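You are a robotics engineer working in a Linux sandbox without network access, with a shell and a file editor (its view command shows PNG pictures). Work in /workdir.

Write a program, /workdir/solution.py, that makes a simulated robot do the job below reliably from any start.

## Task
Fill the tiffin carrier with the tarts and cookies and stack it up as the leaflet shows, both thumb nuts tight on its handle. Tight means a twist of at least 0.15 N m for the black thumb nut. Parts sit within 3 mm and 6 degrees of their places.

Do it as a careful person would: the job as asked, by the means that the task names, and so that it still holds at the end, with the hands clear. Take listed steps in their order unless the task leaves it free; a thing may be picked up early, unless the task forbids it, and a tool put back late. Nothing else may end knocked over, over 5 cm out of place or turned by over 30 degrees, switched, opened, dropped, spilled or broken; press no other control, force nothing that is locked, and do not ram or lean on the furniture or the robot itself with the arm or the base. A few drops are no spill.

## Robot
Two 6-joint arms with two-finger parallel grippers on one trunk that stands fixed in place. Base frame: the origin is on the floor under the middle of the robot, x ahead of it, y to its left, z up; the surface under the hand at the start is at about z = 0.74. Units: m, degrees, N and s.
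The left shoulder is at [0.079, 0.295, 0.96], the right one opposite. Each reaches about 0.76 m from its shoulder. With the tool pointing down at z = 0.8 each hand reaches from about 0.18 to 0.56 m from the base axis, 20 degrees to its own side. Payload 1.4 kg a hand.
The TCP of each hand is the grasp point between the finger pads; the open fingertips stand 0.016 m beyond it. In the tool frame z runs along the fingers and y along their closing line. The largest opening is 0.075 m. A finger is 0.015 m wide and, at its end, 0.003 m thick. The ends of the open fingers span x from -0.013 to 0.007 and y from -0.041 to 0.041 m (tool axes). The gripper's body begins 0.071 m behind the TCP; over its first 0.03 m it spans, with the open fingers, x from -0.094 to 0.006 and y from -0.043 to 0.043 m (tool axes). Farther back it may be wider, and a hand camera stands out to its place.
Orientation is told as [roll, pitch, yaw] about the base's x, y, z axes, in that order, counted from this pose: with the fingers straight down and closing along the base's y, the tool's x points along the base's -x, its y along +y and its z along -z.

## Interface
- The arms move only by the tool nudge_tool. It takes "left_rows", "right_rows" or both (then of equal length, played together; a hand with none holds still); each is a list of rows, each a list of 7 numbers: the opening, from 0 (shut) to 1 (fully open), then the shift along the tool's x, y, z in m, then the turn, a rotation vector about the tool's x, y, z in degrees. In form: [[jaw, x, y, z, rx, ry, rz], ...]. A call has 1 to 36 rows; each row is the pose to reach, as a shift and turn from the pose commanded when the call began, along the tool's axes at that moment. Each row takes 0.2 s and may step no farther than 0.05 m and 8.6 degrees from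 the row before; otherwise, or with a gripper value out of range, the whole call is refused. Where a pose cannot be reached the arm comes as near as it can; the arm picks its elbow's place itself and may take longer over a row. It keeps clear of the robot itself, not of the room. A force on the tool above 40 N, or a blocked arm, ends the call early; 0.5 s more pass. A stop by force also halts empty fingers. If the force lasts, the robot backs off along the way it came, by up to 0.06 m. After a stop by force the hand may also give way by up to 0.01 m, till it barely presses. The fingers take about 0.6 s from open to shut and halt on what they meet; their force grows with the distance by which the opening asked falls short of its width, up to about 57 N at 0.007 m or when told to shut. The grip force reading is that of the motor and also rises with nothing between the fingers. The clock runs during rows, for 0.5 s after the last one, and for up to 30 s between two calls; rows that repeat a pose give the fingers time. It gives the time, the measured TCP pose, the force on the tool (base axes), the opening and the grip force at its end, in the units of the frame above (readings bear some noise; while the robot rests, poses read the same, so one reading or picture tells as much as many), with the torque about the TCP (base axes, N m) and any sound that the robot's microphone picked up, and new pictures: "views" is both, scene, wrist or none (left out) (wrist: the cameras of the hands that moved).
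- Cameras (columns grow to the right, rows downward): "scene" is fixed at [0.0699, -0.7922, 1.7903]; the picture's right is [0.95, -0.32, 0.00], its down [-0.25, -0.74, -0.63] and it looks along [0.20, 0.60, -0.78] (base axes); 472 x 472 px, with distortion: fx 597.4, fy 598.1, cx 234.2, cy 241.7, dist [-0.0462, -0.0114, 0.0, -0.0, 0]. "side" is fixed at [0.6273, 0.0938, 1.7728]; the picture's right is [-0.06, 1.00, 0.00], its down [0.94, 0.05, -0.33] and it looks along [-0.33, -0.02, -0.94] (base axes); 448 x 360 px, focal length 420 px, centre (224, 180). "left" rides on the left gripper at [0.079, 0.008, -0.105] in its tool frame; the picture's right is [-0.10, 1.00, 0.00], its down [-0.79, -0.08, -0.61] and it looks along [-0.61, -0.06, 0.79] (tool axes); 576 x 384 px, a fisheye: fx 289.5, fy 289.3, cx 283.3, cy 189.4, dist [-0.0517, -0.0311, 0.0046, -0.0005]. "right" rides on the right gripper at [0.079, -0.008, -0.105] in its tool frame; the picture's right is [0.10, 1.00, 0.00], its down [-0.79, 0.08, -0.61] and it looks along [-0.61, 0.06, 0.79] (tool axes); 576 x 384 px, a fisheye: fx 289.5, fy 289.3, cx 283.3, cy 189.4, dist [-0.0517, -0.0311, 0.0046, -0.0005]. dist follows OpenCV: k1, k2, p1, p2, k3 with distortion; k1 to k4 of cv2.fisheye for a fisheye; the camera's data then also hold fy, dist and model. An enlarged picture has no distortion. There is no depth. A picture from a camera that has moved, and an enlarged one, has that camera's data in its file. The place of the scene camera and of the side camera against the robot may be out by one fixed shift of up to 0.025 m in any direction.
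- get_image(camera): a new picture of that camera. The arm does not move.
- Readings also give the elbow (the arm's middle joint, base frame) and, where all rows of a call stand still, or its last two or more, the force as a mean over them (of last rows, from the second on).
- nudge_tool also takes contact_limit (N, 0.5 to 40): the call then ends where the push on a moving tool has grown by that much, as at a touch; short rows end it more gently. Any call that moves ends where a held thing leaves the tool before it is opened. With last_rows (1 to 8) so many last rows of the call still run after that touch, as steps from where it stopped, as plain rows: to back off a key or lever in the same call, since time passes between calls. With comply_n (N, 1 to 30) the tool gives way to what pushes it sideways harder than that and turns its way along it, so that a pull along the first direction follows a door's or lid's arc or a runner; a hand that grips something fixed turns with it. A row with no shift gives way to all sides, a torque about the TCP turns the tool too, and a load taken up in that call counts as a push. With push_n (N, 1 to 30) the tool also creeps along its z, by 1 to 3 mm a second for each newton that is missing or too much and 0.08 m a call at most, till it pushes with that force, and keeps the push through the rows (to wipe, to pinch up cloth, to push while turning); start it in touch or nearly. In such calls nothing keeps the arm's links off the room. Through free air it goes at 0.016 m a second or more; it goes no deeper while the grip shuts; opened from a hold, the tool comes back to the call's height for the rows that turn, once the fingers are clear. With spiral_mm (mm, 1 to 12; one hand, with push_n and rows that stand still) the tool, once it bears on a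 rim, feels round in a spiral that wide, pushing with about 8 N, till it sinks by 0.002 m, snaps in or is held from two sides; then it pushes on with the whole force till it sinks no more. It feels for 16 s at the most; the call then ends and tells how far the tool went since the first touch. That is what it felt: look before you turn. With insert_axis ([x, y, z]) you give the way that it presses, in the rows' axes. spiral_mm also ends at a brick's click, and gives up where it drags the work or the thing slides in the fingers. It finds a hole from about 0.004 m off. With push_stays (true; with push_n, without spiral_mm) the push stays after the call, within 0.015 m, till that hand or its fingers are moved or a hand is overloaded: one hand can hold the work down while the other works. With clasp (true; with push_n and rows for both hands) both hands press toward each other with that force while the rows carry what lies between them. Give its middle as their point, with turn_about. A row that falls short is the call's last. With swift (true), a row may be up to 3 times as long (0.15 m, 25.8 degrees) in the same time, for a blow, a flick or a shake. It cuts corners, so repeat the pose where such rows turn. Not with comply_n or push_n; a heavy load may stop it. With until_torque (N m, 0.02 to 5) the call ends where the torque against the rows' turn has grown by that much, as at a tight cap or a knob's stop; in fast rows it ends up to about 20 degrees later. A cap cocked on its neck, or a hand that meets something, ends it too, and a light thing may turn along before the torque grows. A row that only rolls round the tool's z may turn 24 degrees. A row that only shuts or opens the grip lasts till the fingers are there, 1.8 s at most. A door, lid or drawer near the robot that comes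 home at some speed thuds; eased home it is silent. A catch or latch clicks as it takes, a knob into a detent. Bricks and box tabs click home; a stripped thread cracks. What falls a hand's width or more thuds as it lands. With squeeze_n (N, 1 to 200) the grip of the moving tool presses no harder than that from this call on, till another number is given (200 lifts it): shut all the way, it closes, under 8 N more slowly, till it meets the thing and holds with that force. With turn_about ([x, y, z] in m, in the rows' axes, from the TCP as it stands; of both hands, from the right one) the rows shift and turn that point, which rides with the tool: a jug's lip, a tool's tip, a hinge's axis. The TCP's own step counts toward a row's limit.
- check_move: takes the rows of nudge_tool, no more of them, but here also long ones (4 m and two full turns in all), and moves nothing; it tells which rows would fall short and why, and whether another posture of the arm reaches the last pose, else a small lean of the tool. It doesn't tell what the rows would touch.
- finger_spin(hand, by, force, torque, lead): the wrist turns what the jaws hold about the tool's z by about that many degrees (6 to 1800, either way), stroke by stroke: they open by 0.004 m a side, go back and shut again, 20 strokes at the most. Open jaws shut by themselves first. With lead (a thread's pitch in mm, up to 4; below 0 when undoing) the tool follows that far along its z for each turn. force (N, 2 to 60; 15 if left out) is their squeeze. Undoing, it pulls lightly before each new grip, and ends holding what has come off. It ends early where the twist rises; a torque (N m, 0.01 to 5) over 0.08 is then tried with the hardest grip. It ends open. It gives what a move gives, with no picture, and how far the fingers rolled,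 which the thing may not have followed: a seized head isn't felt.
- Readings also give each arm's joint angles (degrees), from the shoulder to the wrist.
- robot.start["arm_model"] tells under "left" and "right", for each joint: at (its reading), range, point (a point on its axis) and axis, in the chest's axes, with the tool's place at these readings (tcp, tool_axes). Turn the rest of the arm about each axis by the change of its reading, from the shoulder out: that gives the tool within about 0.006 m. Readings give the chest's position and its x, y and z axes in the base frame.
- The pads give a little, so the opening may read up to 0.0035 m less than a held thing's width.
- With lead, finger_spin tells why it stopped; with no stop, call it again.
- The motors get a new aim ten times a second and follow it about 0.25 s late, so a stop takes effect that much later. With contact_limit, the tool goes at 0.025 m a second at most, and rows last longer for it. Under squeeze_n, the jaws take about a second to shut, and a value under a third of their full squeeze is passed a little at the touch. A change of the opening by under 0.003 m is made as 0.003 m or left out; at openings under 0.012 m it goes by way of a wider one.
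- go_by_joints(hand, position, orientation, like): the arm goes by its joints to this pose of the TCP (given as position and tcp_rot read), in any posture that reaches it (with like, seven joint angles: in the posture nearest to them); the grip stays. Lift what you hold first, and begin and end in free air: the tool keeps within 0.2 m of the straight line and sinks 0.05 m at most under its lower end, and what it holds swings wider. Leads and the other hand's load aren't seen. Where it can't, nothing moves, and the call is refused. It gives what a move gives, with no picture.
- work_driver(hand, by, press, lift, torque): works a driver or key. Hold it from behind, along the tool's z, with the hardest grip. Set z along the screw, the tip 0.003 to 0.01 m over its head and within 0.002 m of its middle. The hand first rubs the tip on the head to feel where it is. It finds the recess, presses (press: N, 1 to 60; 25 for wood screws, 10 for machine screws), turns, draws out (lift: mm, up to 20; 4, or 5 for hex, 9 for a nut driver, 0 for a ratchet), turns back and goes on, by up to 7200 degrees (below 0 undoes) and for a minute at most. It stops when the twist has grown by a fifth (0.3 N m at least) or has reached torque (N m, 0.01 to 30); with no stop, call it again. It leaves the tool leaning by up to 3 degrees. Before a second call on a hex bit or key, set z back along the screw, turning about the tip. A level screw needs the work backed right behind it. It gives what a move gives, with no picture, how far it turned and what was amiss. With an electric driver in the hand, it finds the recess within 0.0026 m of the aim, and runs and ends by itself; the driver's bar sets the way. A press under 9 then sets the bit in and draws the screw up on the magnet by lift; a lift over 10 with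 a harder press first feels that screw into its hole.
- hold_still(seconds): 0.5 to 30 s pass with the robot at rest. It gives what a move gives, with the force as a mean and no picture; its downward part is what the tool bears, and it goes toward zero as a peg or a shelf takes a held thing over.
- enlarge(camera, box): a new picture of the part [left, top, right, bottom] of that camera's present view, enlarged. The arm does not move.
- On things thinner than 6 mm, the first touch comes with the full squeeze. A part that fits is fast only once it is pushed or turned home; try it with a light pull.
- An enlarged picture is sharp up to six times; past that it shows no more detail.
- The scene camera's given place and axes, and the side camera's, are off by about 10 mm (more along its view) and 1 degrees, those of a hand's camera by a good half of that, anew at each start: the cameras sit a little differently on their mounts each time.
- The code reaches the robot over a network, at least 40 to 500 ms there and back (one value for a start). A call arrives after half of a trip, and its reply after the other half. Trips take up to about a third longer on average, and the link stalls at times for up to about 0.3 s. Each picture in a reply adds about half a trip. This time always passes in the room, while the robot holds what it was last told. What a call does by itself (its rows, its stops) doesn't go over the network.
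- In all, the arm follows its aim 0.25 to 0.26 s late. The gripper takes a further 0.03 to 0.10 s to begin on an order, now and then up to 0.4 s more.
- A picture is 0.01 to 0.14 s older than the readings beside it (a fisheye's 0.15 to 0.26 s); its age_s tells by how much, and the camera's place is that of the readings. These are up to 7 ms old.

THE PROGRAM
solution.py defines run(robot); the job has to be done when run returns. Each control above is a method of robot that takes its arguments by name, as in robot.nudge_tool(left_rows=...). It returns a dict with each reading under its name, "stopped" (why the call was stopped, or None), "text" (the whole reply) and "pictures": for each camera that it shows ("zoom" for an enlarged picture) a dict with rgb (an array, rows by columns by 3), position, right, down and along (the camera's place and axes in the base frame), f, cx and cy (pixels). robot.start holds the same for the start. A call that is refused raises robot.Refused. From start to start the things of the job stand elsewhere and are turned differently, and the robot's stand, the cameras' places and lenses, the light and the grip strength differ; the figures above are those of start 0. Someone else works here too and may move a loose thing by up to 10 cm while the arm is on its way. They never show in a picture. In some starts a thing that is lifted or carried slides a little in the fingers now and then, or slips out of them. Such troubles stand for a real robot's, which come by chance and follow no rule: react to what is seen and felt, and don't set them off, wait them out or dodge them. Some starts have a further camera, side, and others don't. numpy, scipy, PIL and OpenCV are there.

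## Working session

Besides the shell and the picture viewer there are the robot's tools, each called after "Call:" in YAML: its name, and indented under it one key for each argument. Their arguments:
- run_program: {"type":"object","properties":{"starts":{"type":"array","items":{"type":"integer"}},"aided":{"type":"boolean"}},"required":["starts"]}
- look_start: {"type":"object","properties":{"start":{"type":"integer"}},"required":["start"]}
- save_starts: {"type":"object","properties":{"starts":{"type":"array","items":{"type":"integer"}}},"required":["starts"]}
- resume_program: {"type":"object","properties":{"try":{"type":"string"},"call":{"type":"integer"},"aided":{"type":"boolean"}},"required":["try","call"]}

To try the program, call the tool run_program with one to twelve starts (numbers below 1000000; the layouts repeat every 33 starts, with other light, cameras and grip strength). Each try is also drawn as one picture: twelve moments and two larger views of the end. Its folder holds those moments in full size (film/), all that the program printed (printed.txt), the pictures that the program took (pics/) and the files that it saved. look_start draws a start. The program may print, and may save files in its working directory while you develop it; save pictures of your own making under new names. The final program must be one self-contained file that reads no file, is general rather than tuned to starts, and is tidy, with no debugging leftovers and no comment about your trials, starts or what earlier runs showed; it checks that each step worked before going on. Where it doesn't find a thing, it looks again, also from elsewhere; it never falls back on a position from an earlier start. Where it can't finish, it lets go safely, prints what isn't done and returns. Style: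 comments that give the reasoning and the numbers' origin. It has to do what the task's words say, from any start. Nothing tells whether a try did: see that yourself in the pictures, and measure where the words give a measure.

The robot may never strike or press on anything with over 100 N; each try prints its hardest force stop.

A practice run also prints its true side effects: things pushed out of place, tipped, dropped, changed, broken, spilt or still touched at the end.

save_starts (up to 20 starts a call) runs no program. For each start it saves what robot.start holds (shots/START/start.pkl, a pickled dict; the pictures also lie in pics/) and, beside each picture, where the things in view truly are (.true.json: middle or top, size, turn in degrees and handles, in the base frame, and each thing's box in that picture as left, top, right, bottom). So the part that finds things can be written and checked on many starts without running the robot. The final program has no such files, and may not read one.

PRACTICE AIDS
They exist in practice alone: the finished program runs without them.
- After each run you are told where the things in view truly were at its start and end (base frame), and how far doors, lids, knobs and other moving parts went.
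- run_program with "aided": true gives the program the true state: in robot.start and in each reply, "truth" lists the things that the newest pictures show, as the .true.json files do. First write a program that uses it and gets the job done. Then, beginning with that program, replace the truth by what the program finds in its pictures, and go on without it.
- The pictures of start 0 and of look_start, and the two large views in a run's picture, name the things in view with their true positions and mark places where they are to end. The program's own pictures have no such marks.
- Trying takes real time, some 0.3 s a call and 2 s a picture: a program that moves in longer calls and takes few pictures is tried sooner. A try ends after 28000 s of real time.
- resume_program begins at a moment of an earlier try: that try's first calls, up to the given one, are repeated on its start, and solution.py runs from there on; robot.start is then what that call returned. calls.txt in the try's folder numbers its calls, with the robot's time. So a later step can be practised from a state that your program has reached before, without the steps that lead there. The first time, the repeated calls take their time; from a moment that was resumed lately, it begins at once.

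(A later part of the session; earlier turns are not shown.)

```bash
cd /workdir && cat src/i_hand.py src/j_job.py
```

```text
# ---------------------------------------------------------------------------------------------
# Picking up and setting down, each step checked by eye.
# ---------------------------------------------------------------------------------------------
SEEN = 0.35  # true fits have edges under 0.5 to 0.9 of their outline, false ones under less than 0.3


def refit(thing, view, spread, steps, others=()):
    """Fit the thing to the view (spread in mm and degrees); it stays as it was if the view doesn't bear it out."""
    T, support = fit(thing, [view], np.multiply(spread, [MM, MM, MM, 1, 1, 1]), others, steps)
    if support > SEEN:
        thing.T = T
    return support > SEEN


def squashed(arm):
    """The pastry in the hand: it is as narrow as the opening along the closing line, and else keeps its shape."""
    pastry, way = arm.load, arm.held[1, :3]
    squash = np.eye(4)
    squash[:3, :3] -= max(1 - arm.width / arm.grasp.width, 0) * np.outer(way, way)
    return Thing(pastry.name, pastry.kind, pastry.T, Shape(Placed(pastry.shape.solids[0], squash)))


class Handler(Planner):
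    def refit_standing(self, thing, view, others=None):
        """Refit a part that stands where it was last seen; from another posture it seems up to 8 mm off, in height too."""
        others = others or self.neighbours(thing)
        if not thing.small:
            thing.T = levelled(thing.T) if lean(thing.T) < 4 else thing.T
            return refit(thing, view, [5, 5, 4, 0.7, 0.7, 3], steps_around(view, thing.middle, 9 * MM, 9 * MM, MM, 4.5), others)
        steps = steps_around(view, thing.middle, 12 * MM, 6 * MM, MM)
        if lean(thing.T) > 9:
            return refit(thing, view, [4, 4, 4, 3, 3, 3], steps, others)
        thing.T = levelled(thing.T)
        if self.in_carrier(thing):  # there the carrier, in the same picture, tells the floor's height
            thing.T[2, 3] = self.floor_under(thing)
            return refit(thing, view, [5, 5, 0.3, 0.5, 0.5, 0.5], grid(span(9 * MM, MM), span(9 * MM, MM), [0], [0], [0], [0]), others)
        return refit(thing, view, [4, 4, 4, 1, 1, 1], steps, others)

    def look_at_carrier(self, arm, thing):
        """A view of a thing with the carrier's parts at about its height; the carrier is refitted to it."""
        points = self.carrier.balls()[:, :3]
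        below = np.maximum(thing.middle[2] - points[:, 2], points[:, 2] - thing.middle[2] + 0.01)
        view = arm.look(np.r_[thing.corners(8 * MM), points[below < max(below.min() + 0.02, 0.045)]])
        if not self.refit_standing(self.carrier, view):
            raise Lost("the carrier is not at its place")
        return view

    def look_at_part(self, arm, thing):
        """Refit a standing part to a new picture, and tell whether it is there."""
        inside = thing.small and self.in_carrier(thing)
        return self.refit_standing(thing, self.look_at_carrier(arm, thing) if inside else arm.look(thing.corners(10 * MM)))

    def inspect(self, arm, thing):
        """Find out what a small part is and how it lies, if need be from further sides; forget it if there is none."""
        found, viewpoints = [], self.viewpoints(thing.middle)
        while arm:
            view = arm.look(thing.corners(14 * MM))
            found.append(examine(thing, view, self.neighbours(thing)))
            seen, score, lead = max(found, key=lambda f: f[1] + min(f[2], 0.15))
            if score > 0.5 and lead > 0.08 or len(found) == (3 if score > 0.25 else 2):
                break
            last = arm.T[:3, 1]
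            arm, pose = next((found for found in viewpoints if found[1][:3, 1] @ last < 0.8), (None, None))
            if arm:
                self.go(arm, pose, OPEN)
        if score > 0.3:
            thing.name, thing.T, thing.examined, thing.doubt = seen.name, seen.T, True, 0.0
            return
        self.loose.remove(thing)
        self.mirages.append(thing.middle[:2])
        if thing.doubt < SURE:
            raise Lost("the %s is not at its place" % thing.name)

    def pick(self, thing, move):
        """Take the thing up. Gives False, with nothing touched, if a look calls for a new plan."""
        arm, grasp = move.arm, move.grasp
        thing.T = move.start
        self.go(arm, lifted(thing.T @ grasp.T, HOVER), self.opening_for(thing, grasp))
        if not thing.examined:
            self.inspect(arm, thing)
            return False
        for height in (CLOSE, 0.0):
            if not self.look_at_part(arm, thing):
                arm.follow([lifted(arm.T, HOVER - CLOSE)])
                if not thing.small:
                    raise Lost("the %s is not at its place" % thing.name)
                thing.examined = False
                return False
            goal = lifted(thing.T @ grasp.T, height)
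            if not arm.follow([goal], pace=0.01, rest=0, shake=True):
                raise Failed("the hand met something over the %s" % thing.name)
            arm.settle(goal, within=2.5 * MM if height else 1.4 * MM)
        if thing.small:
            self.look_at_part(arm, thing)  # its size tells best how far off it is, and a grip spoils that
        arm.grip(PASTRY_GRIP if thing.kind == "pastry" else 0, rows=4, squeeze_n=SQUEEZE.get(thing.kind, 200))
        if thing.kind != "pastry" and not -4 * MM < arm.width - grasp.width < 3 * MM:  # the pads give by up to 3.5 mm
            arm.grip(grasp.opening)
            raise Failed("the fingers did not close on the %s" % thing.name)
        arm.load, arm.held, arm.grasp, low = thing, inv(arm.T) @ thing.T, grasp, arm.T
        arm.follow([lifted(low, HOVER)], pace=0.012)
        if not self.refit_load(arm, arm.look(thing.corners(8 * MM))):
            arm.follow([low], pace=0.01)
            self.let_go(arm)
            raise Lost("the %s did not come up with the hand" % thing.name)
        return True

    def refit_load(self, arm, view, reach=6 * MM):
        """Find the part in the hand, where it may have slid."""
        thing = arm.load
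        seen = squashed(arm) if thing.kind == "pastry" else thing.at(thing.T)
        spin = {"pastry": 6, "nut": 0.5}.get(thing.kind, 3)
        steps = steps_around(view, thing.middle, reach, 6 * MM, MM, 0 if thing.small else 3)
        if not refit(seen, view, [3, 3, 3, spin, spin, spin], steps, self.neighbours(thing)):
            return False
        if thing.small:  # its tilt is seen too roughly to steer by, and so is a pastry's distance
            way = unit(seen.middle - view.eye)
            middle = view.eye + way * norm(thing.middle - view.eye) if thing.kind == "pastry" else seen.middle
            seen.T = shift(*(middle - thing.middle)) @ thing.T
        thing.T, arm.held = seen.T, inv(arm.T) @ seen.T
        return True

    def let_go(self, arm):
        """Open the fingers no wider than it takes, and rise."""
        arm.load = None
        for more in (0, 3 * MM, 6 * MM):
            arm.grip(arm.grasp.parting + more)
            if arm.width > arm.grasp.parting - 1.5 * MM:
                break
        arm.follow([lifted(arm.T, HOVER)], pace=0.01, rest=0, shake=True)

    def put_down(self, arm, place):
        """Set the part in the hand on the table, having seen that the place is still bare."""
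        thing = arm.load
        self.go(arm, raised(place, HOVER) @ inv(arm.held))
        view = arm.look(np.r_[thing.corners(8 * MM), thing.at(place).corners(15 * MM)])
        self.refit_load(arm, view)
        points = ground(0)[footprint([thing.at(place)], 6 * MM)]
        for other in self.things():
            points = points[~other.shape.hides(apply(inv(other.T), points), apply(inv(other.T), view.eye))]
        points = points[view.shows(points)]
        # A part that has come there would colour over 200 square mm.
        if len(points) and (norm(tint_at(view, points)[:, :2]) > 0.2).sum() * CELL ** 2 > 200 * MM ** 2:
            self.bare = self.bare & ~footprint([thing.at(place)], 0)
            raise Lost("something lies where the %s was to go" % thing.name)
        # The hand's height is known to some 5 mm here. A small part had better fall by that than be pressed by it.
        arm.follow([raised(place, 3 * MM * thing.small) @ inv(arm.held)], pace=0.008, rest=2)
        self.let_go(arm)
        thing.T, thing.examined = place, not thing.small

    def choose(self, name):
        """The part of this name to be taken next, or else the small part most likely to have been misnamed."""
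        named = [t for t in self.loose if t.name == name]
        if named:
            return min(named, key=lambda t: (not self.in_carrier(t), not t.examined, t.doubt))
        doubtful = [t for t in self.loose if not t.examined and t.doubt > SURE / 2 and name not in LARGE]
        if not doubtful:
            raise Lost("no %s is to be seen" % name)
        return max(doubtful, key=lambda t: t.doubt)

    def fetch(self, name, places, rise):
        """Take up a part of this name so that it can go to one of these places in the carrier; gives the arm and the place."""
        for _ in range(14):
            thing = self.choose(name)
            if self.in_carrier(thing):
                places = sorted(places, key=lambda place: norm(pos(self.carrier.T @ place) - pos(thing.T)))[:1]
            takes = self.takes(thing, thing.T)
            ends = np.concatenate([self.carrier.T @ place @ SYMMETRIES[thing.kind] for place in places])
            move = direct = self.best_move(thing, takes, ends, rise)
            if not thing.examined and takes:
                move = direct if direct.arm else takes[0]
            elif direct.cost > 12 + 20 * self.in_carrier(thing):  # two easy moves and the trouble of the second cost about that much
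                aside = self.move_aside(thing, takes, ends, rise)
                move = aside if aside.cost + 4 < direct.cost else direct
            if not move.arm:
                if thing.doubt < SURE:
                    raise Failed("no hand can bring the %s to its place" % name)
                self.loose.remove(thing)
                continue
            carrier = self.carrier.T
            if self.pick(thing, move):
                if move is direct:
                    return move.arm, inv(carrier) @ move.end
                self.put_down(move.arm, move.end)
        raise Failed("the %s could not be taken" % name)
# ---------------------------------------------------------------------------------------------
# The job.
# ---------------------------------------------------------------------------------------------
HOLES = {"tier": 21 * MM, "lid": 0.0, "handle": 0.0, "nut": 0.0}  # how high up on a part its holes begin
IN_PLACE = 2.1 * MM  # the task's 3 mm, less the error of a fit


def stack_on(shape, kind, T):
    return Shape(*shape.solids, *[Placed(solid, T) for solid in SHAPES[kind].solids])


class Stacker(Handler):
    def __init__(self, robot):
        super().__init__(robot)
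        self.filled = 0  # how many tiers have been seen to be rightly filled
        self.rounds = 0  # how often the open tier has been found wanting

    def look_at_work(self, arm):
        """Find the part in the hand and the carrier in one picture, so that the arm's errors cancel between them."""
        if not self.refit_load(arm, self.look_at_carrier(arm, arm.load)):
            raise Failed("the %s is not to be seen in the hand" % arm.load.name)

    def aim(self, arm, place, height=0.0):
        """The tool pose that brings the part in the hand height over its place in the carrier."""
        return self.carrier.T @ raised(place, height) @ inv(arm.held)

    def misses(self, thing, place):
        """By how much each of the part's holes is off its rod's tip, in the carrier's frame."""
        holes = np.array([[ROD_X * s, 0, HOLES[thing.kind]] for s in ((0,) if thing.small else SIDES)])
        return apply(inv(self.carrier.T) @ thing.T, holes) - np.c_[apply(place, holes)[:, :2], np.full(len(holes), ROD_TOP)]

    def thread(self, arm, place):
        """Get the part's holes over the tips of the rods."""
        thing = arm.load
        tips = ROD_TOP - HOLES[thing.kind] - place[2, 3]
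        self.go(arm, self.aim(arm, place, tips + 8 * MM))
        self.look_at_work(arm)
        for attempt in range(8):
            for _ in range(3):
                arm.settle(self.aim(arm, place, tips + 3 * MM), within=0.6 * MM, tries=2)
                self.look_at_work(arm)
                if norm(self.misses(thing, place)[:, :2]).max() < 0.9 * MM:
                    break
            # Press 7 mm past the tips: friction swallows 2, and the rest would take 6 N. A circling that dies away finds a hole just missed.
            radius = 3 * MM if thing.small else min(attempt, 2) * MM
            start, d = arm.T, gap(thing.T, self.carrier.T @ raised(place, tips - 7 * MM))[:3]
            circles = radius * np.r_[0, 0, 0.6, np.linspace(1, 0.15, 16 if radius else 2), 0]
            arm.play_poses(start, [shift(*d * min(1, (k + 1) / 3)) @ shift(r * math.cos(1.1 * k), r * math.sin(1.1 * k)) @ start
                                   for k, r in enumerate(circles)])
            self.look_at_work(arm)
            if self.misses(thing, place)[:, 2].max() < -2.2 * MM:
                return
        raise Failed("the %s would not go onto the rods" % thing.name)

    def stack(self, name):
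        """Put a tier, the lid or the handle on."""
        arm, place = self.fetch(name, [shift(z=LEVELS[name])], ROD_TOP - HOLES[KINDS[name]] - LEVELS[name] + 0.01)
        thing = arm.load
        self.thread(arm, place)
        for _ in range(4):
            arm.follow([self.aim(arm, place, 2 * MM)], pace=0.006, contact_limit=12)
            self.look_at_work(arm)
            if (inv(self.carrier.T) @ thing.T)[2, 3] < LEVELS[name] + 5 * MM:
                break
        arm.follow([self.aim(arm, place, -1.5 * MM)], pace=0.004)
        self.let_go(arm)
        self.loose.remove(thing)
        self.check_stacked(arm, name)

    def check_stacked(self, arm, name):
        """See that this part lies in its place on the carrier, and count it as part of the carrier."""
        place = shift(z=LEVELS[name])
        thing = Thing(name, KINDS[name], self.carrier.T @ place)
        view = arm.look(np.r_[thing.corners(10 * MM), thing.at(self.carrier.T).corners()])
        whole = Thing("base", "base", self.carrier.T, stack_on(self.carrier.shape, thing.kind, place))
        refit(whole, view, [4, 4, 4, 0.7, 0.7, 2], steps_around(view, whole.middle, 5 * MM, 6 * MM, MM, 1.5))
        self.carrier.T, thing.T = whole.T, whole.T @ place
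        refit(self.carrier, view, [1, 1, 2, 0.3, 0.3, 0.5], None, [thing])
        seen = refit(thing, view, [1, 1, 4, 2, 2, 1], grid([0], [0], span(12 * MM, MM), [0], [0], [0]), [self.carrier])
        d = gap(self.carrier.T @ place, thing.T)
        if not seen or norm(d[:3]) > 3 * MM or norm(d[3:]) > 3:
            raise Failed("the %s does not sit in its place" % thing.name)
        self.stacked.append(name)
        self.carrier.shape, self.filling = whole.shape, []

    def compartments(self):
        return [raised(T, LEVELS[self.stacked[-1]]) for T in COMPARTMENTS]

    def put_in(self, name):
        """Put one pastry into the open tier."""
        free = [T for T in self.compartments() if all(norm(pos(T) - pos(other)) > 0.015 for other in self.filling)]
        arm, place = self.fetch(name, free, 0.04)
        thing = arm.load
        self.go(arm, self.aim(arm, place, 32 * MM))
        self.look_at_work(arm)
        arm.settle(self.aim(arm, place, 32 * MM), within=1.5 * MM)
        arm.follow([self.aim(arm, place, 4 * MM)], pace=0.008, rest=0, shake=True)
        for _ in range(3):
            self.look_at_work(arm)
            miss = norm(gap(thing.T, self.carrier.T @ place)[:2])
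            arm.follow([self.aim(arm, place, 0.5 * MM)], pace=0.004, rest=0, shake=True)
            arm.settle(self.aim(arm, place, 0.5 * MM), within=0.7 * MM, tries=2)
            if miss < 1.5 * MM:
                break
        self.let_go(arm)
        thing.T = self.carrier.T @ place
        if not self.look_at_part(arm, thing):
            raise Lost("the %s is not to be seen in the tier" % name)
        self.filling.append(inv(self.carrier.T) @ thing.T)
        self.loose.remove(thing)

    def review(self):
        """Look into the open tier from above. A pastry that is off its place counts as loose again."""
        places, found, name = self.compartments(), {}, PASTRIES[len(self.stacked) - 1]
        self.loose = [t for t in self.loose if not self.in_carrier(t)]
        tier = Thing("tier", "tier", raised(self.carrier.T, LEVELS[self.stacked[-1]]))
        for _, (arm, pose) in zip(range(3), self.viewpoints(tier.middle)):
            self.go(arm, pose, OPEN)
            self.look_at_carrier(arm, tier)
            for k, place in enumerate(places):
                upright = Thing(name, "pastry", self.carrier.T @ place)
                view = arm.look(upright.corners(12 * MM))
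                seen, score, lead = examine(upright, view, [self.carrier])
                if lead < 0.1:  # from straight above, a chocolate tart looks much the same either way up
                    seen = upright
                if score > max(0.3, found.get(k, (0,))[0]) and self.refit_standing(seen, view, [self.carrier]):
                    found[k] = score, inv(self.carrier.T) @ seen.T
            if sum(score > 0.45 for score, _ in found.values()) >= max(len(self.filling), 1):
                break
        # Each round of setting straight may disturb another pastry, so the bar comes down toward the task's own.
        allowed, self.filling = min(IN_PLACE + 0.25 * MM * self.rounds, 2.8 * MM), []
        for k, (_, T) in found.items():
            if lean(T) < 6 and norm(pos(T) - pos(places[k])) < allowed:
                self.filling.append(T)
            else:
                self.loose.append(Thing(name, "pastry", self.carrier.T @ T))
                self.loose[-1].examined = True
        self.filled = len(self.stacked) - (len(self.filling) < 4)

    def fill(self, name):
        """A piece of work on the open tier: the next pastry, or the check of all four."""
        if len(self.filling) < 4:
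            return self.put_in(name)
        self.review()
        self.rounds = self.rounds + 1 if len(self.filling) < 4 else 0
        if self.rounds > 6:
            raise Failed("the %s pastries do not all sit in their places" % name)
```

```bash
cd /workdir && cat dev/x20.py; cat dev/hook0.py dev/hook1.py dev/x15.py
```

```text
def run(robot):
    global RESUME
    if robot.start['t'] < 1:
        J = make(robot); J.first_survey(); checkpoint(J); return
    RESUME = '/workdir/runs/032_start1/ck_0030.pkl'
    J = make(robot); L, R = J.arms; rb = L.robot
    def st(arm): return '%.1f/%.1f%s' % (arm.width * 1000, arm.reply[arm.side + '_grip_force'], '!' if arm.reply['stopped'] else '')
    # the stand
    J.go(L, tool([.25, .11, .9], 0, 0), NUT_OPENING)
    for yaw, tilt in ((0, 0), (0, -10), (0, -20), (0, -30), (-30, -20), (30, -20), (-60, -20), (-90, 0), (-150, 20), (-180, 20), (-180, 35), (-135, 35)):
        a, b = .13, .23; why = ''
        for _ in range(6):
            m = (a + b) / 2; T = flat([m, .11, TABLE]) @ Grasp((0, 0, 12), yaw, tilt, 6, 0, 0).T; S = inv(L.read) @ T
            t = robot.check_move(left_rows=[[.5, *np.round(pos(S), 5).tolist(), *np.round(Rotation.from_matrix(S[:3, :3]).as_rotvec(degrees=True), 3).tolist()]])['text']; rb.n += 1
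            if 'fall short' in t: a = m; why = t
            else: b = m
        T = flat([b, .11, TABLE]) @ Grasp((0, 0, 12), yaw, tilt, 6, 0, 0).T
        log('BODY', yaw, tilt, '%.4f' % b, 'my clearance %.4f' % Gripper.at(.0375).clearance(T, BODY), 'margin %.1f' % L.margin(T), why[40:130])
    # position grips
    for xy, target, sq, ramp in (((.555, -.18), 26.3, 200, 0), ((.538, -.037), 26.3, 3, 0), ((.23, -.247), 26.3, 200, 1), ((.548, .03), 25.8, 200, 1)):
        t = min(J.loose, key=lambda t: norm(pos(t.T)[:2] - xy)); t.examined = True
        m = [m for m in J.takes(t, t.T) if m.arm.side == 'right'][0]; arm, g = m.arm, m.grasp; t.T = m.start
        J.go(arm, raised(t.T @ g.T, CLOSE), g.opening)
        for k in range(5):
            if not J.look_at_part(arm, t): log('lost'); break
            P = t.T @ g.T; arm.follow([P], pace=.01, shake=True, rest=0); out = []
            if ramp: arm.grip(.032, rows=2, squeeze_n=sq)
            arm.grip(target * MM, rows=3, squeeze_n=sq); out.append(st(arm))
            arm.follow([raised(P, .03)], pace=.01); out.append('up ' + st(arm))
            u = t.at(raised(t.T, .03)); out.append('seen %s' % refit(u, arm.look(u.corners(.01)), [3, 3, 3, 3, 3, 3], None))
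            arm.follow([raised(P, -.003)], pace=.005, shake=True); out.append('press ' + st(arm))
            arm.follow([raised(P, .001)], pace=.005); arm.grip(g.opening); out.append(st(arm))
            arm.follow([raised(P, CLOSE)], pace=.01, rest=0)
            log('RES', target, sq, ramp, t.name, ' '.join(out))
        arm.follow([raised(arm.T, .04)])
    # the camera's height: come down beside a pastry with a flat hand
    t = min(J.loose, key=lambda t: norm(pos(t.T)[:2] - [.625, -.089])); t.examined = True
    for tilt in (56, 62):
        P = flat([.63, -.125, TABLE], 17) @ Grasp((0, 0, 13.4), 0, tilt, 5.5, 0, 0).T
        log('clear', Gripper.at(.041).clearance(P, J.balls()), Gripper.at(.041).lowest(P) - TABLE, R.margin(P))
        J.go(R, raised(P, .05), .041)
        for h in range(36, -6, -3):
            R.follow([raised(P, h * MM)], pace=.004, rest=2, shake=True)
            u = t.at(t.T.copy()); ok = J.look_at_part(R, u)
            log('CAM', tilt, h, 'off', f1(d6(raised(P, h * MM), R.T)), 'F', R.reply['right_ft_force'], 'table seems', ok, '%.1f' % ((u.T[2, 3] - TABLE) * 1000), 'lowest corner %.1f' % ((apply(R.T, Gripper.at(.041).corners)[:, 2].min() - u.T[2, 3]) * 1000))
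            if R.reply['right_ft_force'][2] > 8: break
        R.follow([raised(R.T, .05)])
# ---- development only ----
import pickle, time
np.set_printoptions(suppress=True, linewidth=200, precision=2)
CALLS = open('calls.log', 'w') if 'STARTS' not in globals() and 'Fake' not in globals() and 'src' not in globals() else None
class Spy:
    def __init__(s, robot, start=None, n=0):
        s.robot = robot; s.start = start or robot.start; s.Refused = robot.Refused; s.n = n
    def __getattr__(s, name):
        if name.startswith('__') or name == 'robot': raise AttributeError(name)
        def f(**kw):
            r = getattr(s.robot, name)(**kw); s.n += 1; s.last = r
            if name == 'nudge_tool':
                for q in ('left', 'right'):
                    if q + '_rows' in kw: CALLS.write('%d %s rows %d pos %s rot %s F %s w %.1f gf %.1f %s\n' % (s.n, q, len(kw[q + '_rows']), r[q + '_position'], r[q + '_tcp_rot'], r[q + '_ft_force'], r[q + '_grip_width'] * 1000, r[q + '_grip_force'], {k: v for k, v in kw.items() if 'rows' not in k} or '')); CALLS.flush()
            odd = [l for l in r['text'].split('\n') if l and not l.startswith(('t:', 'left_', 'right_', 'chest ', 'left joints allow', 'right joints allow', 'stops so far'))]
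            if odd and name not in ('enlarge', 'get_image'): print('  [%d %s] %s' % (s.n, name, ' | '.join(odd)[:400]))
            return r
        return f
SHOTS = []
def overlay(view, things, name, others=True):
    im = view.rgb.copy()
    im[view.blocked > 0] = im[view.blocked > 0] * 0.7 + np.array([0, 0, 60])
    for k, t in enumerate(things):
        X = apply(t.T, t.outline(view, [o for o in things if o is not t and others], spacing=4)[0])
        for a in view.project(X): cv2.circle(im, tuple(np.round(a * 16).astype(int)), 13, [(0, 255, 0), (255, 0, 255), (0, 255, 255)][k % 3], -1, cv2.LINE_AA, 4)
    cv2.putText(im, name, (4, 14), 0, 0.5, (255, 0, 0), 1, cv2.LINE_AA)
    cv2.imwrite('o_%s.jpg' % name, im[..., ::-1], [1, 92])
    return im
def d6(A, B):
    d = gap(A, B); return np.r_[d[:3] * 1000, d[3:]]
def p6(T): return np.r_[pos(T) * 1000, Rotation.from_matrix(T[:3, :3]).as_euler('xyz', degrees=True)]
def state(a, tag=''):
    r = a.reply; print(tag, 'n', a.robot.n, 'T', p6(a.T @ TOOL_DOWN), 'F', r[a.side + '_ft_force'], 'Tq', r[a.side + '_ft_torque'], 'w', a.width, r[a.side + '_grip_force'])
# ---- development only: logging and checkpoints ----
import os, glob, builtins
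VERBOSE = False
RESUME = None
LOG = open('log.txt', 'w')
def log(*a): builtins.print(*a, file=LOG); LOG.flush()
_print = builtins.print
def print(*a, **k): log(*a)
def f1(x): return ' '.join('%.1f' % v for v in np.ravel(x))
CUR = {}
def make(robot):
    if RESUME:
        J, n, start = pickle.load(open(RESUME, 'rb')); spy = Spy(robot, start, n)
        for a in J.arms: a.robot = spy; a.take(robot.start)
    else:
        J = Job(Spy(robot))
    CUR['J'] = J; return J
def checkpoint(J):
    spy = J.arms[0].robot; keep = [(a.robot, a.reply) for a in J.arms]
    for a in J.arms: a.robot = None; a.reply = None
    try: open('ck_%04d.pkl' % spy.n, 'wb').write(dumps((J, spy.n, spy.start)))
    finally:
        for a, (r, q) in zip(J.arms, keep): a.robot = r; a.reply = q
import io, sys, types
_mod = types.ModuleType('sol'); sys.modules['sol'] = _mod
for _k, _c in list(globals().items()):
    if isinstance(_c, type) and _c.__module__ == Thing.__module__ and _k != 'Thing': _c.__module__ = 'sol'; setattr(_mod, _k, _c)
Thing.__module__ = 'sol'; _mod.Thing = Thing
dumps = pickle.dumps
def N(): return CUR['J'].arms[0].robot.n
_fit = fit
def fit(thing, views, spread, others=(), steps=None, blur=0.7 * MM):
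    T, s = _fit(thing, views, spread, others, steps, blur); CUR['fit'] = T, s; return T, s
_refit = refit
def refit(thing, view, spread, steps, others=()):
    T0 = thing.T; ok = _refit(thing, view, spread, steps, others); T, s = CUR['fit']
    log('   %d fit %s %.2f d %s%s' % (N(), thing.name, s, f1(d6(T0, T)), '' if ok else '  FAILED'))
    tr = CUR['J'].arms[0].robot.last.get('truth'); C = CUR['J'].carrier
    if tr and thing.kind == 'pastry':
        tr = tr['things'] if isinstance(tr, dict) else tr
        base = [t for t in tr if 'base' in t['name']]; m = apply(T, [0, 0, .0107])
        if base: CUR['base'] = np.array(base[0]['centre']) - [0, 0, .063]
        if 'base' in CUR and norm(m[:2] - pos(C.T)[:2]) < .07:
            e = min(((m - pos(C.T)) - (np.array(t['centre']) - CUR['base']) for t in tr), key=norm); w = unit(m - view.eye)
            log('        vs truth %s along %.1f' % (f1(e * 1000), e @ w * 1000))
    view.drawn = getattr(view, 'drawn', []) + [thing.at(T)]
    overlay(view, view.drawn[-3:], '%04d' % N())
    return ok
_examine = examine
def examine(thing, view, others=()):
    t0 = time.time(); r = _examine(thing, view, others); overlay(view, [r[0]], '%04d' % N())
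    d = dict(view.__dict__, arm=types.SimpleNamespace(table_tint=view.arm.table_tint), edge_maps={}, log=None, drawn=[])
    open('e_%04d_%d.pkl' % (N(), len(glob.glob('e_%04d*' % N()))), 'wb').write(dumps((thing, d, others, r)))
    log('   %d examine %s doubt %.2f -> %s lean %.0f score %.2f lead %.2f d %s (%.1fs)' % (N(), thing.name, thing.doubt, r[0].name, lean(r[0].T), r[1], r[2], f1((r[0].middle - thing.middle) * 1000), time.time() - t0)); return r
def wrap_method(cls, name, before=None, after=None):
    f = getattr(cls, name)
    def g(s, *a, **k):
        if before: before(s, *a, **k)
        t0 = time.time(); r = f(s, *a, **k); CUR['dt'] = time.time() - t0
        if after: after(s, r, *a, **k)
        return r
    setattr(cls, name, g)
_follow = Arm.follow
def follow(a, path, *p, **k):
    r = _follow(a, path, *p, **k); d = d6(path[-1] @ shift(*TIP), a.T @ shift(*TIP))
    CALLS.write('      follow %s off %s\n' % ('shake' if k.get('shake') else '', f1(d))); return r
Arm.follow = follow
def yt(T): return 'yaw %.0f tilt %.0f' % (heading(np.cross(T[:3, 1], UP)), math.degrees(math.atan2(T[:3, 2] @ unit(np.cross(T[:3, 1], UP)), -T[2, 2])))
wrap_method(Handler, 'pick', lambda s, t, m: log(' %d pick %s at %s lean %.0f %s cost %.1f %s -> %s' % (N(), t.name, f1(pos(t.T) * 1000), lean(t.T), m.arm.side, m.cost, yt(m.start @ m.grasp.T), m.end is not None and '%s lean %.0f %s' % (f1(pos(m.end) * 1000), lean(m.end), yt(m.end @ m.grasp.T)))))
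wrap_method(Arm, 'grip', None, lambda a, r, o, *p, **k: log('   %d grip %.1f -> %.1f F %.1f' % (N(), o * 1000, a.width * 1000, a.reply[a.side + '_grip_force'])))
wrap_method(Handler, 'refit_load', None, lambda s, r, a, v, **k: log('      in hand', f1(d6(inv(a.grasp.T), a.held))))
wrap_method(Stacker, 'misses', None, lambda s, r, t, p: log('      misses', f1(r * 1000)))
def inside_truth(J):
    tr = J.arms[0].robot.last.get('truth')
    if not tr: return ''
    tr = tr['things'] if isinstance(tr, dict) else tr
    base = [t for t in tr if 'base' in t['name']]
    if not base: return 'no base of %d' % len(tr)
    B = inv(flat(base[0]['centre'], base[0]['yaw'])); P = [apply(B, t['centre']) * 1000 for t in tr if 'tart' in t['name'] or 'cookie' in t['name']]
    return 'TRUE base %s %s offs %s' % (base[0]['centre'][:2], base[0]['yaw'], f1([norm(abs(p[:2]) - 22.3) for p in P if norm(p[:2]) < 55]))
wrap_method(Fastener, 'look_at_nut', None, lambda s, r, a, o: log('      nut %s %.2f carrier %s %s' % (o.side, s.nuts[o] * 1000, f1(p6(s.carrier.T)), inside_truth(s))))
wrap_method(Stacker, 'look_at_work', None, lambda s, r, a: a.load.kind != 'pastry' and log('      ', inside_truth(s)))
wrap_method(Job, 'stroke_poses', None, lambda s, r, a, m: CUR.__setitem__('stroke', '%s %s .. %s' % (a.side, yt(r[0]), yt(r[-1]))))
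wrap_method(Job, 'straddle', None, lambda s, r, a, m: log('    stroke', CUR['stroke']))
_tw = Job.twist
def twist(arm): r = _tw(arm); log('      twist %s %.3f w %.1f %s F %s' % (arm.side, r, arm.width * 1000, yt(arm.T), f1(arm.reply[arm.side + '_ft_force']))); return r
Job.twist = staticmethod(twist)
wrap_method(Room, 'take_stock', None, lambda s, r, f: log(' stock', f1(p6(s.carrier.T)[[0, 1, 5]]), '; '.join('%s %s %.2f' % (t.name, f1(pos(t.T) * 1000), t.doubt) for t in s.loose)))
for _n in ('put_in', 'stack', 'review', 'start_nut', 'run_down', 'seat_base', 'first_survey', 'recover', 'tighten'):
    wrap_method(Job, _n, (lambda n: lambda s, *a, **k: (checkpoint(s) if n != 'first_survey' else 0, log('=====', n, [x for x in a if isinstance(x, str)], N())))(_n))
wrap_method(Job, 'review', None, lambda s, r, *a: log('   filling', ' | '.join(f1(pos(T) * 1000) for T in s.filling), ' off:', ' | '.join(f1(pos(inv(s.carrier.T) @ t.T) * 1000) for t in s.loose if s.in_carrier(t))))
def print(*a, **k):
    log(*a)
    if str(a[0]).startswith(('Setback', 'Not done', 'The carrier')): _print(N(), *a)
def run(robot):
    job, troubles = make(robot), (Failed, robot.Refused)
    if globals().get('BEFORE'): BEFORE(job)
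    job.do(troubles)
    job.withdraw(troubles)
    undone = [words for words, _ in job.open_steps()]
    print("Not done: %s." % ", ".join(undone) if undone else "The carrier is filled and stacked, and both nuts are tight.")
```

```bash
cd /workdir && cat src/k_nuts.py src/l_run.py; cat dev/p.sh; ls runs | tail -14; ls runs/039_start33 | head -30
```

```text
# ---------------------------------------------------------------------------------------------
# The nuts. Each hand turns the nut on its own side, in strokes about the rod with the fingers
# tilted, so that the hand passes over the handle and stays in its own half.
# ---------------------------------------------------------------------------------------------
NUT_OPENING = 32 * MM
NUT_SEAT = shift(ROD_X, 0, LEVELS["nut"])
STROKE_STEP = 7.5
PITCH = 1 * MM  # as measured: six turns take a nut from the top of the thread to its seat
# Twists as read (N m). A free nut reads 0.05, for the joints' friction, give or take 0.025. A light grip of 12 N
# slips at 0.15, before the carrier would turn along. Tight is the task's 0.15 beyond free, and as much again to be safe.
LIGHT, HARD, SNUG, TIGHT = 12, 45, 0.125, 0.31


def stroke_table():
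    """For each tilt, the tool's poses round a nut, clockwise, and which of them clear the handle and the other hand."""
    shape = stack_on(stack_on(SHAPES["base"], "lid", shift(z=LEVELS["lid"])), "handle", shift(z=LEVELS["handle"]))
    balls, hand, table = shape.balls[norm(shape.balls[:, :2] - [ROD_X, 0]) > 13 * MM], Gripper.at(NUT_OPENING), {}
    for tilt in (35, 42, 50, 60):
        poses = np.array([Grasp((0, 0, 12), yaw, tilt, 6.5, 0, 0).T for yaw in np.arange(360, 0, -STROKE_STEP)])
        table[tilt] = poses, np.array([hand.clearance(T, balls) > 3 * MM and apply(T, hand.corners)[:, 0].min() > 6 * MM
                                       for T in NUT_SEAT @ poses])
    return table


STROKES = stroke_table()


def own_end(arm, T):
    """The carrier's pose T, turned by half if need be, so that this arm's rod is on its x axis."""
    return T if (T[1, 0] > 0) == (arm.side == "left") else T @ turn(z=180)


def best_stroke(arm, T):
    """The tool's poses, in the nut's frame, along the best stroke on a carrier at T; and its length in degrees."""
    best = 0, []
    for tilt, (poses, clear) in STROKES.items():
        world = own_end(arm, T) @ NUT_SEAT @ poses
        run = []
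        for pose, ok in zip(poses, clear & (np.minimum(arm.margin(world), arm.margin(raised(world, 0.025))) > 6)):
            run = run + [pose] if ok else []
            # Past 100 degrees a stroke gains little, and a steep hand sees and feels better than a flat one.
            worth = min(STROKE_STEP * (len(run) - 1), 100) * (1 - tilt / 100)
            if worth > best[0]:
                best = worth, run
    return best[1]


class Fastener(Stacker):
    def __init__(self, robot):
        super().__init__(robot)
        self.nuts = {}  # for each arm, the height of its nut on the rod
        self.seated = self.tight = False

    def stroke_length(self, T):
        return STROKE_STEP * (min(len(best_stroke(arm, T)) for arm in self.arms) - 1)

    def seat_base(self):
        """A hand can't turn a nut that lies far off behind the handle, so such a base is first set nearer and crosswise."""
        base = self.carrier
        present = self.stroke_length(base.T)
        if present >= 60 and base.T[0, 3] < 0.55:
            self.seated = True
            return
        takes, best = self.takes(base, base.T), Move()
        for cost, place in self.free_places(base, {90 + d: (d / 15) ** 2 for d in span(30, 5)}, 12):
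            if self.stroke_length(place) >= min(present + 15, 60):
                best = min(best, self.best_move(base, takes, place @ SYMMETRIES["base"], HOVER, cost), key=lambda m: m.cost)
        if best.arm:
            self.pick(base, best)
            self.put_down(best.arm, best.end)
            if not self.look_at_part(best.arm, base):
                raise Lost("the base is not where it was set down")
        self.seated = True

    def nut_of(self, arm):
        return Thing("nut", "nut", own_end(arm, self.carrier.T) @ shift(ROD_X, 0, self.nuts[arm]))

    def things(self, but=None):
        return super().things(but) + [self.nut_of(arm) for arm in self.nuts]

    def start_nut(self):
        """Slip a nut over a free rod, down to where the thread begins."""
        seats = {arm: inv(self.carrier.T) @ own_end(arm, self.carrier.T) @ NUT_SEAT for arm in self.arms if arm not in self.nuts}
        arm, place = self.fetch("nut", list(seats.values()), 0.025)
        owner, thing = min(seats, key=lambda a: norm(pos(seats[a]) - pos(place))), arm.load
        self.thread(arm, place)
        # It slides on by 8 mm.
        arm.play_poses(arm.T, [raised(arm.T, -d) for d in np.arange(1, 5) * MM])
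        self.let_go(arm)
        self.loose.remove(thing)
        self.nuts[owner] = ROD_TOP - 8 * MM
        if not self.look_at_nut(arm, owner) or self.nuts[owner] > ROD_TOP - 3 * MM:
            del self.nuts[owner]
            raise Lost("the nut did not stay on its rod")

    def look_at_nut(self, arm, owner):
        """Measure how high the owner's nut is on its rod, and tell whether it is there at all."""
        view = self.look_at_carrier(arm, self.nut_of(owner))
        nut = self.nut_of(owner)
        seen = refit(nut, view, [0.4, 0.4, 3, 0.3, 0.3, 0.3], grid([0], [0], span(8 * MM, 0.5 * MM), [0], [0], [0]), [self.carrier])
        self.nuts[owner] = (inv(self.carrier.T) @ nut.T)[2, 3]
        return seen

    def stroke_poses(self, arm, most):
        """The middle part, most degrees long at the most, of the best stroke on this arm's nut."""
        run = best_stroke(arm, self.carrier.T)
        if len(run) < 3:
            raise Failed("the %s hand cannot turn its nut" % arm.side)
        count = min(len(run), 1 + round(most / STROKE_STEP))
        return [self.nut_of(arm).T @ T for T in run[(len(run) - count) // 2:][:count]]

    def straddle(self, arm, most):
        """Set the open fingers about the arm's nut at the beginning of a stroke, and give the stroke."""
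        first = self.stroke_poses(arm, most)[0]
        d = gap(arm.T, first)
        if norm(d[:3]) > 8 * MM or norm(d[3:]) > 12:
            self.route(arm, raised(first, 25 * MM), NUT_OPENING)
            self.look_at_nut(arm, arm)
            arm.follow([self.stroke_poses(arm, most)[0]], pace=0.008, rest=0, shake=True)
        if not self.look_at_nut(arm, arm):
            raise Failed("the nut is not to be seen on its rod")
        poses = self.stroke_poses(arm, most)
        arm.follow([poses[0]], pace=0.008, rest=0, shake=True)
        arm.settle(poses[0], within=0.8 * MM, tries=2)
        return poses

    @staticmethod
    def twist(arm):
        return arm.reply[arm.side + "_ft_torque"][2]

    def run_down(self):
        """Spin the nuts down with a light grip till they are snug.

        One nut seated well ahead of the other would tip the lid up at the other rod, so the higher one goes next.
        """
        last_turns = dict.fromkeys(self.arms, 0.0)  # made where the seat seems less than a turn away
        for _ in range(60):
            arm = max((arm for arm in self.arms if last_turns[arm] < 2), key=self.nuts.get, default=None)
            if not arm:
                return
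            poses = self.straddle(arm, 100)
            turns, free_turns = STROKE_STEP * (len(poses) - 1) / 360, (self.nuts[arm] - LEVELS["nut"]) / PITCH - 0.8
            for _ in range(np.clip(int(free_turns / turns), 1, 4)):
                arm.opening = 0
                arm.play_poses(poses[0], poses + poses[-1:] * 2, squeeze_n=LIGHT)
                if free_turns < 0:
                    last_turns[arm] += 2 if self.twist(arm) > SNUG else turns
                arm.opening = NUT_OPENING
                arm.play_poses(poses[-1], poses[::-1])
                self.nuts[arm] -= turns * PITCH
        raise Failed("the nuts do not go down their threads")

    def hold_nut(self, arm):
        """Take hold of the arm's nut at the beginning of a short stroke, and give the stroke."""
        poses = self.straddle(arm, 55)
        arm.grip(0, squeeze_n=LIGHT)
        if abs(arm.width - 22.5 * MM) > 3 * MM:
            raise Failed("the %s hand did not close on its nut" % arm.side)
        return poses

    def wrench(self, arm, poses):
        """Turn the held nut step by step along the stroke, let go of it, and tell whether it came tight."""
        arm.grip(0, squeeze_n=HARD)
        for k in range(1, len(poses)):
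            arm.play_poses(poses[k - 1], [poses[k]] * 3)
            tight = self.twist(arm) > TIGHT
            if tight:
                break
        arm.play_poses(poses[k], [poses[k - 1]] * 2)  # the wrist is wound up by more than this step
        arm.opening = NUT_OPENING
        arm.play_poses(poses[k - 1], poses[k - 1:k] * 2 + poses[k - 1::-1])
        return tight

    def tighten(self):
        """Tighten each nut while the other hand holds the carrier by the other; then try the first one again."""
        strokes = {arm: self.hold_nut(arm) for arm in self.arms}
        for arm in (*self.arms, self.arms[0]):
            for _ in range(8):
                tight = self.wrench(arm, strokes[arm])
                strokes[arm] = self.hold_nut(arm)
                if tight:
                    break
            else:
                raise Failed("the %s nut does not come tight" % arm.side)
        for arm in self.arms:
            arm.grip(NUT_OPENING)
            arm.follow([raised(arm.T, 25 * MM)], pace=0.01)

    def fasten(self):
        for arm in self.arms:
            self.park(arm)
        self.run_down()
        self.tighten()
        self.tight = True


# ---------------------------------------------------------------------------------------------
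# The whole job, and getting over setbacks.
# ---------------------------------------------------------------------------------------------
SETBACKS = 7  # a step is given up after so many


class Job(Fastener):
    def open_steps(self):
        """The leaflet's steps that are still to do, each in words and as a piece of work toward it."""
        steps = [(self.carrier, "finding the parts", self.first_survey), (self.seated, "setting the base ready", self.seat_base)]
        for k, name in enumerate(LARGE):
            steps.append((name in self.stacked, "the %s" % (name + " tier" if name in TIERS else name), partial(self.stack, name)))
            if name in TIERS:
                steps.append((self.filled > k, "the four %s pastries" % PASTRIES[k], partial(self.fill, PASTRIES[k])))
        steps += [(len(self.nuts) == 2, "putting on the nuts", self.start_nut), (self.tight, "tightening the nuts", self.fasten)]
        return [(words, work) for done, words, work in steps if not done]

    def still_held(self, arm):
        """Whether the part is between the fingers yet, if not as it was taken."""
        arm.play([np.eye(4)] * 3)
        seen = self.refit_load(arm, arm.look(arm.load.corners(15 * MM)), reach=12 * MM)
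        if arm.opening == 0:
            return arm.width > max(arm.grasp.width - 4 * MM, 1.2 * MM)
        return seen or arm.reply[arm.side + "_grip_force"] > 1.5

    def empty_hands(self):
        for arm in self.arms:
            if arm.load and not self.still_held(arm):
                fallen, arm.load = arm.load, None
                fallen.T = flat([*pos(fallen.T)[:2], TABLE], heading(fallen.T[:3, 0]))
            if arm.opening == 0 and not arm.load:
                arm.grip(min(arm.width + 9 * MM, OPEN))
        for arm in self.arms:
            if arm.load:
                move = self.move_aside(arm.load, [Move(0.0, arm, arm.grasp)])
                if not move.arm:
                    raise Failed("there is no place to set the %s down" % arm.load.name)
                self.put_down(arm, move.end)

    def recover(self, sway):
        """Set down what is held and find out how things stand, on the table and on the carrier."""
        self.empty_hands()
        if not self.carrier:
            return
        self.survey(sway)
        for name in LARGE[len(self.stacked):][:1]:
            # The part that is due and isn't on the table may have slid down the rods.
            if self.filled >= min(len(self.stacked), 3) and all(t.name != name for t in self.loose):
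                self.check_stacked(self.go_to_see(raised(self.carrier.T, LEVELS[name] + 0.01)), name)
        if self.stacked and self.stacked[-1] in TIERS:
            self.review()
        if "handle" in self.stacked:
            for owner in self.arms:
                self.nuts.setdefault(owner, ROD_TOP - 8 * MM)
                if not self.look_at_nut(self.go_to_see(self.nut_of(owner).T), owner):
                    del self.nuts[owner]

    def go_to_see(self, T):
        for arm, pose in self.viewpoints(pos(T)):
            self.go(arm, pose, OPEN)
            return arm
        raise Failed("no hand can get a view of the carrier")

    def do(self, troubles):
        """Work through the steps; troubles are the errors that count as a setback."""
        setbacks, sound = {}, True
        while self.open_steps():
            words, work = self.open_steps()[0]
            try:
                if sound:
                    work()
                else:
                    self.recover(sway=setbacks.get(words, 1) % 3 - 1)
                sound = True
            except troubles as trouble:
                print("Setback with %s: %s." % (words, trouble))
                setbacks[words], sound = setbacks.get(words, 0) + 1, False
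                if setbacks[words] > SETBACKS:
                    return

    def withdraw(self, troubles):
        for action in [self.empty_hands] * 3 + [partial(self.park, arm) for arm in self.arms]:
            try:
                action()
            except troubles as trouble:
                print("Setback in withdrawing: %s." % trouble)


def run(robot):
    job, troubles = Job(robot), (Failed, robot.Refused)
    job.do(troubles)
    job.withdraw(troubles)
    undone = [words for words, _ in job.open_steps()]
    print("Not done: %s." % ", ".join(undone) if undone else "The carrier is filled and stacked, and both nuts are tight.")
#!/bin/bash
# p.sh RUN from to
awk -v a=$2 -v b=$3 '{n=$1; if ($1=="=====") n=$NF; gsub(/\[/,"",n)} n+0>=a && !f {f=1} n+0>b && f {exit} f' /workdir/runs/$1/log.txt | cut -c1-${W:-200} | grep -v "${X:-^ stock}"
038_start31
038_start32
039_start33
039_start34
039_start35
039_start38
039_start41
039_start44
039_start50
039_start51
039_start56
039_start59
039_start60
039_start65
calls.log
calls.txt
ck_0034.pkl
ck_0062.pkl
ck_0088.pkl
ck_0112.pkl
ck_0137.pkl
ck_0159.pkl
ck_0167.pkl
ck_0185.pkl
ck_0204.pkl
ck_0211.pkl
ck_0218.pkl
ck_0256.pkl
ck_0264.pkl
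ck_0299.pkl
ck_0328.pkl
ck_0354.pkl
ck_0380.pkl
ck_0418.pkl
ck_0426.pkl
ck_0447.pkl
ck_0454.pkl
ck_0474.pkl
ck_0481.pkl
ck_0516.pkl
ck_0540.pkl
ck_0566.pkl
ck_0598.pkl
ck_0622.pkl
```

```bash
cd /workdir && head -5 runs/039_start41/calls.txt | cut -c1-400; grep -n "grip 26.4" -B1 runs/039_start41/log.txt | cut -c1-260 | head -60
```

```text
1 5.4 s nudge_tool
2 9.8 s nudge_tool
3 9.9 s get_image
4 14.5 s nudge_tool
5 14.6 s get_image
131-  [120 nudge_tool] stopped in row 3 (right hand): the held thing left the tool; the commanded pose is now the measured one
132:   120 grip 26.4 -> 26.2 F 2.0
--
153-   141 fit pineapple 0.66 d 0.2 0.5 -0.2 -0.1 0.1 0.0
154:   142 grip 26.4 -> 26.6 F 1.7
--
176-  [166 nudge_tool] stopped in row 2 (right hand): the held thing left the tool; the commanded pose is now the measured one
177:   166 grip 26.4 -> 24.8 F 3.2
--
203-  [193 nudge_tool] stopped in row 4 (right hand): the held thing left the tool; the commanded pose is now the measured one
204:   193 grip 26.4 -> 26.2 F 1.8
--
249-  [224 nudge_tool] stopped in row 3 (left hand): the held thing left the tool; the commanded pose is now the measured one
250:   224 grip 26.4 -> 26.2 F 1.6
--
280-        vs truth 0.5 0.8 -0.3 along -0.6
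281:   250 grip 26.4 -> 26.6 F 1.6
--
327-  [317 nudge_tool] stopped in row 3 (right hand): the held thing left the tool; the commanded pose is now the measured one
328:   317 grip 26.4 -> 26.2 F 2.4
--
351-  [342 nudge_tool] stopped in row 3 (left hand): the held thing left the tool; the commanded pose is now the measured one
352:   342 grip 26.4 -> 23.8 F 5.1
--
383-  [402 nudge_tool] stopped in row 4 (right hand): the held thing left the tool; the commanded pose is now the measured one
384:   402 grip 26.4 -> 26.2 F 2.2
--
407-   430 fit pineapple 0.57 d -0.4 0.2 0.4 0.2 -0.5 -0.0
408:   431 grip 26.4 -> 26.6 F 0.1
--
439-  [488 nudge_tool] stopped in row 3 (right hand): the held thing left the tool; the commanded pose is now the measured one
440:   488 grip 26.4 -> 26.2 F 2.0
--
467-  [518 nudge_tool] stopped in row 4 (left hand): the held thing left the tool; the commanded pose is now the measured one
468:   518 grip 26.4 -> 26.6 F 0.2
--
513-  [552 nudge_tool] stopped in row 1 (left hand): the held thing left the tool; the commanded pose is now the measured one
514:   552 grip 26.4 -> 25.2 F 2.0
--
540-        vs truth 0.9 0.1 -0.3 along 0.6
541:   578 grip 26.4 -> 26.6 F 1.4
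--
572-  [638 nudge_tool] stopped in row 3 (right hand): the held thing left the tool; the commanded pose is now the measured one
573:   638 grip 26.4 -> 23.8 F 5.1
--
659-   723 fit chocolate 0.70 d -1.4 -2.1 -0.6 1.2 -0.6 -0.0
660:   724 grip 26.4 -> 26.6 F 2.0
--
682-  [749 nudge_tool] stopped in row 2 (left hand): the held thing left the tool; the commanded pose is now the measured one
683:   749 grip 26.4 -> 24.8 F 3.7
--
705-  [777 nudge_tool] stopped in row 3 (left hand): the held thing left the tool; the commanded pose is now the measured one
706:   777 grip 26.4 -> 26.2 F 1.8
--
728-  [800 nudge_tool] stopped in row 3 (right hand): the held thing left the tool; the commanded pose is now the measured one
729:   800 grip 26.4 -> 24.8 F 2.9
--
770-  [828 nudge_tool] stopped in row 3 (right hand): the held thing left the tool; the commanded pose is now the measured one
771:   828 grip 26.4 -> 26.2 F 1.7
--
```

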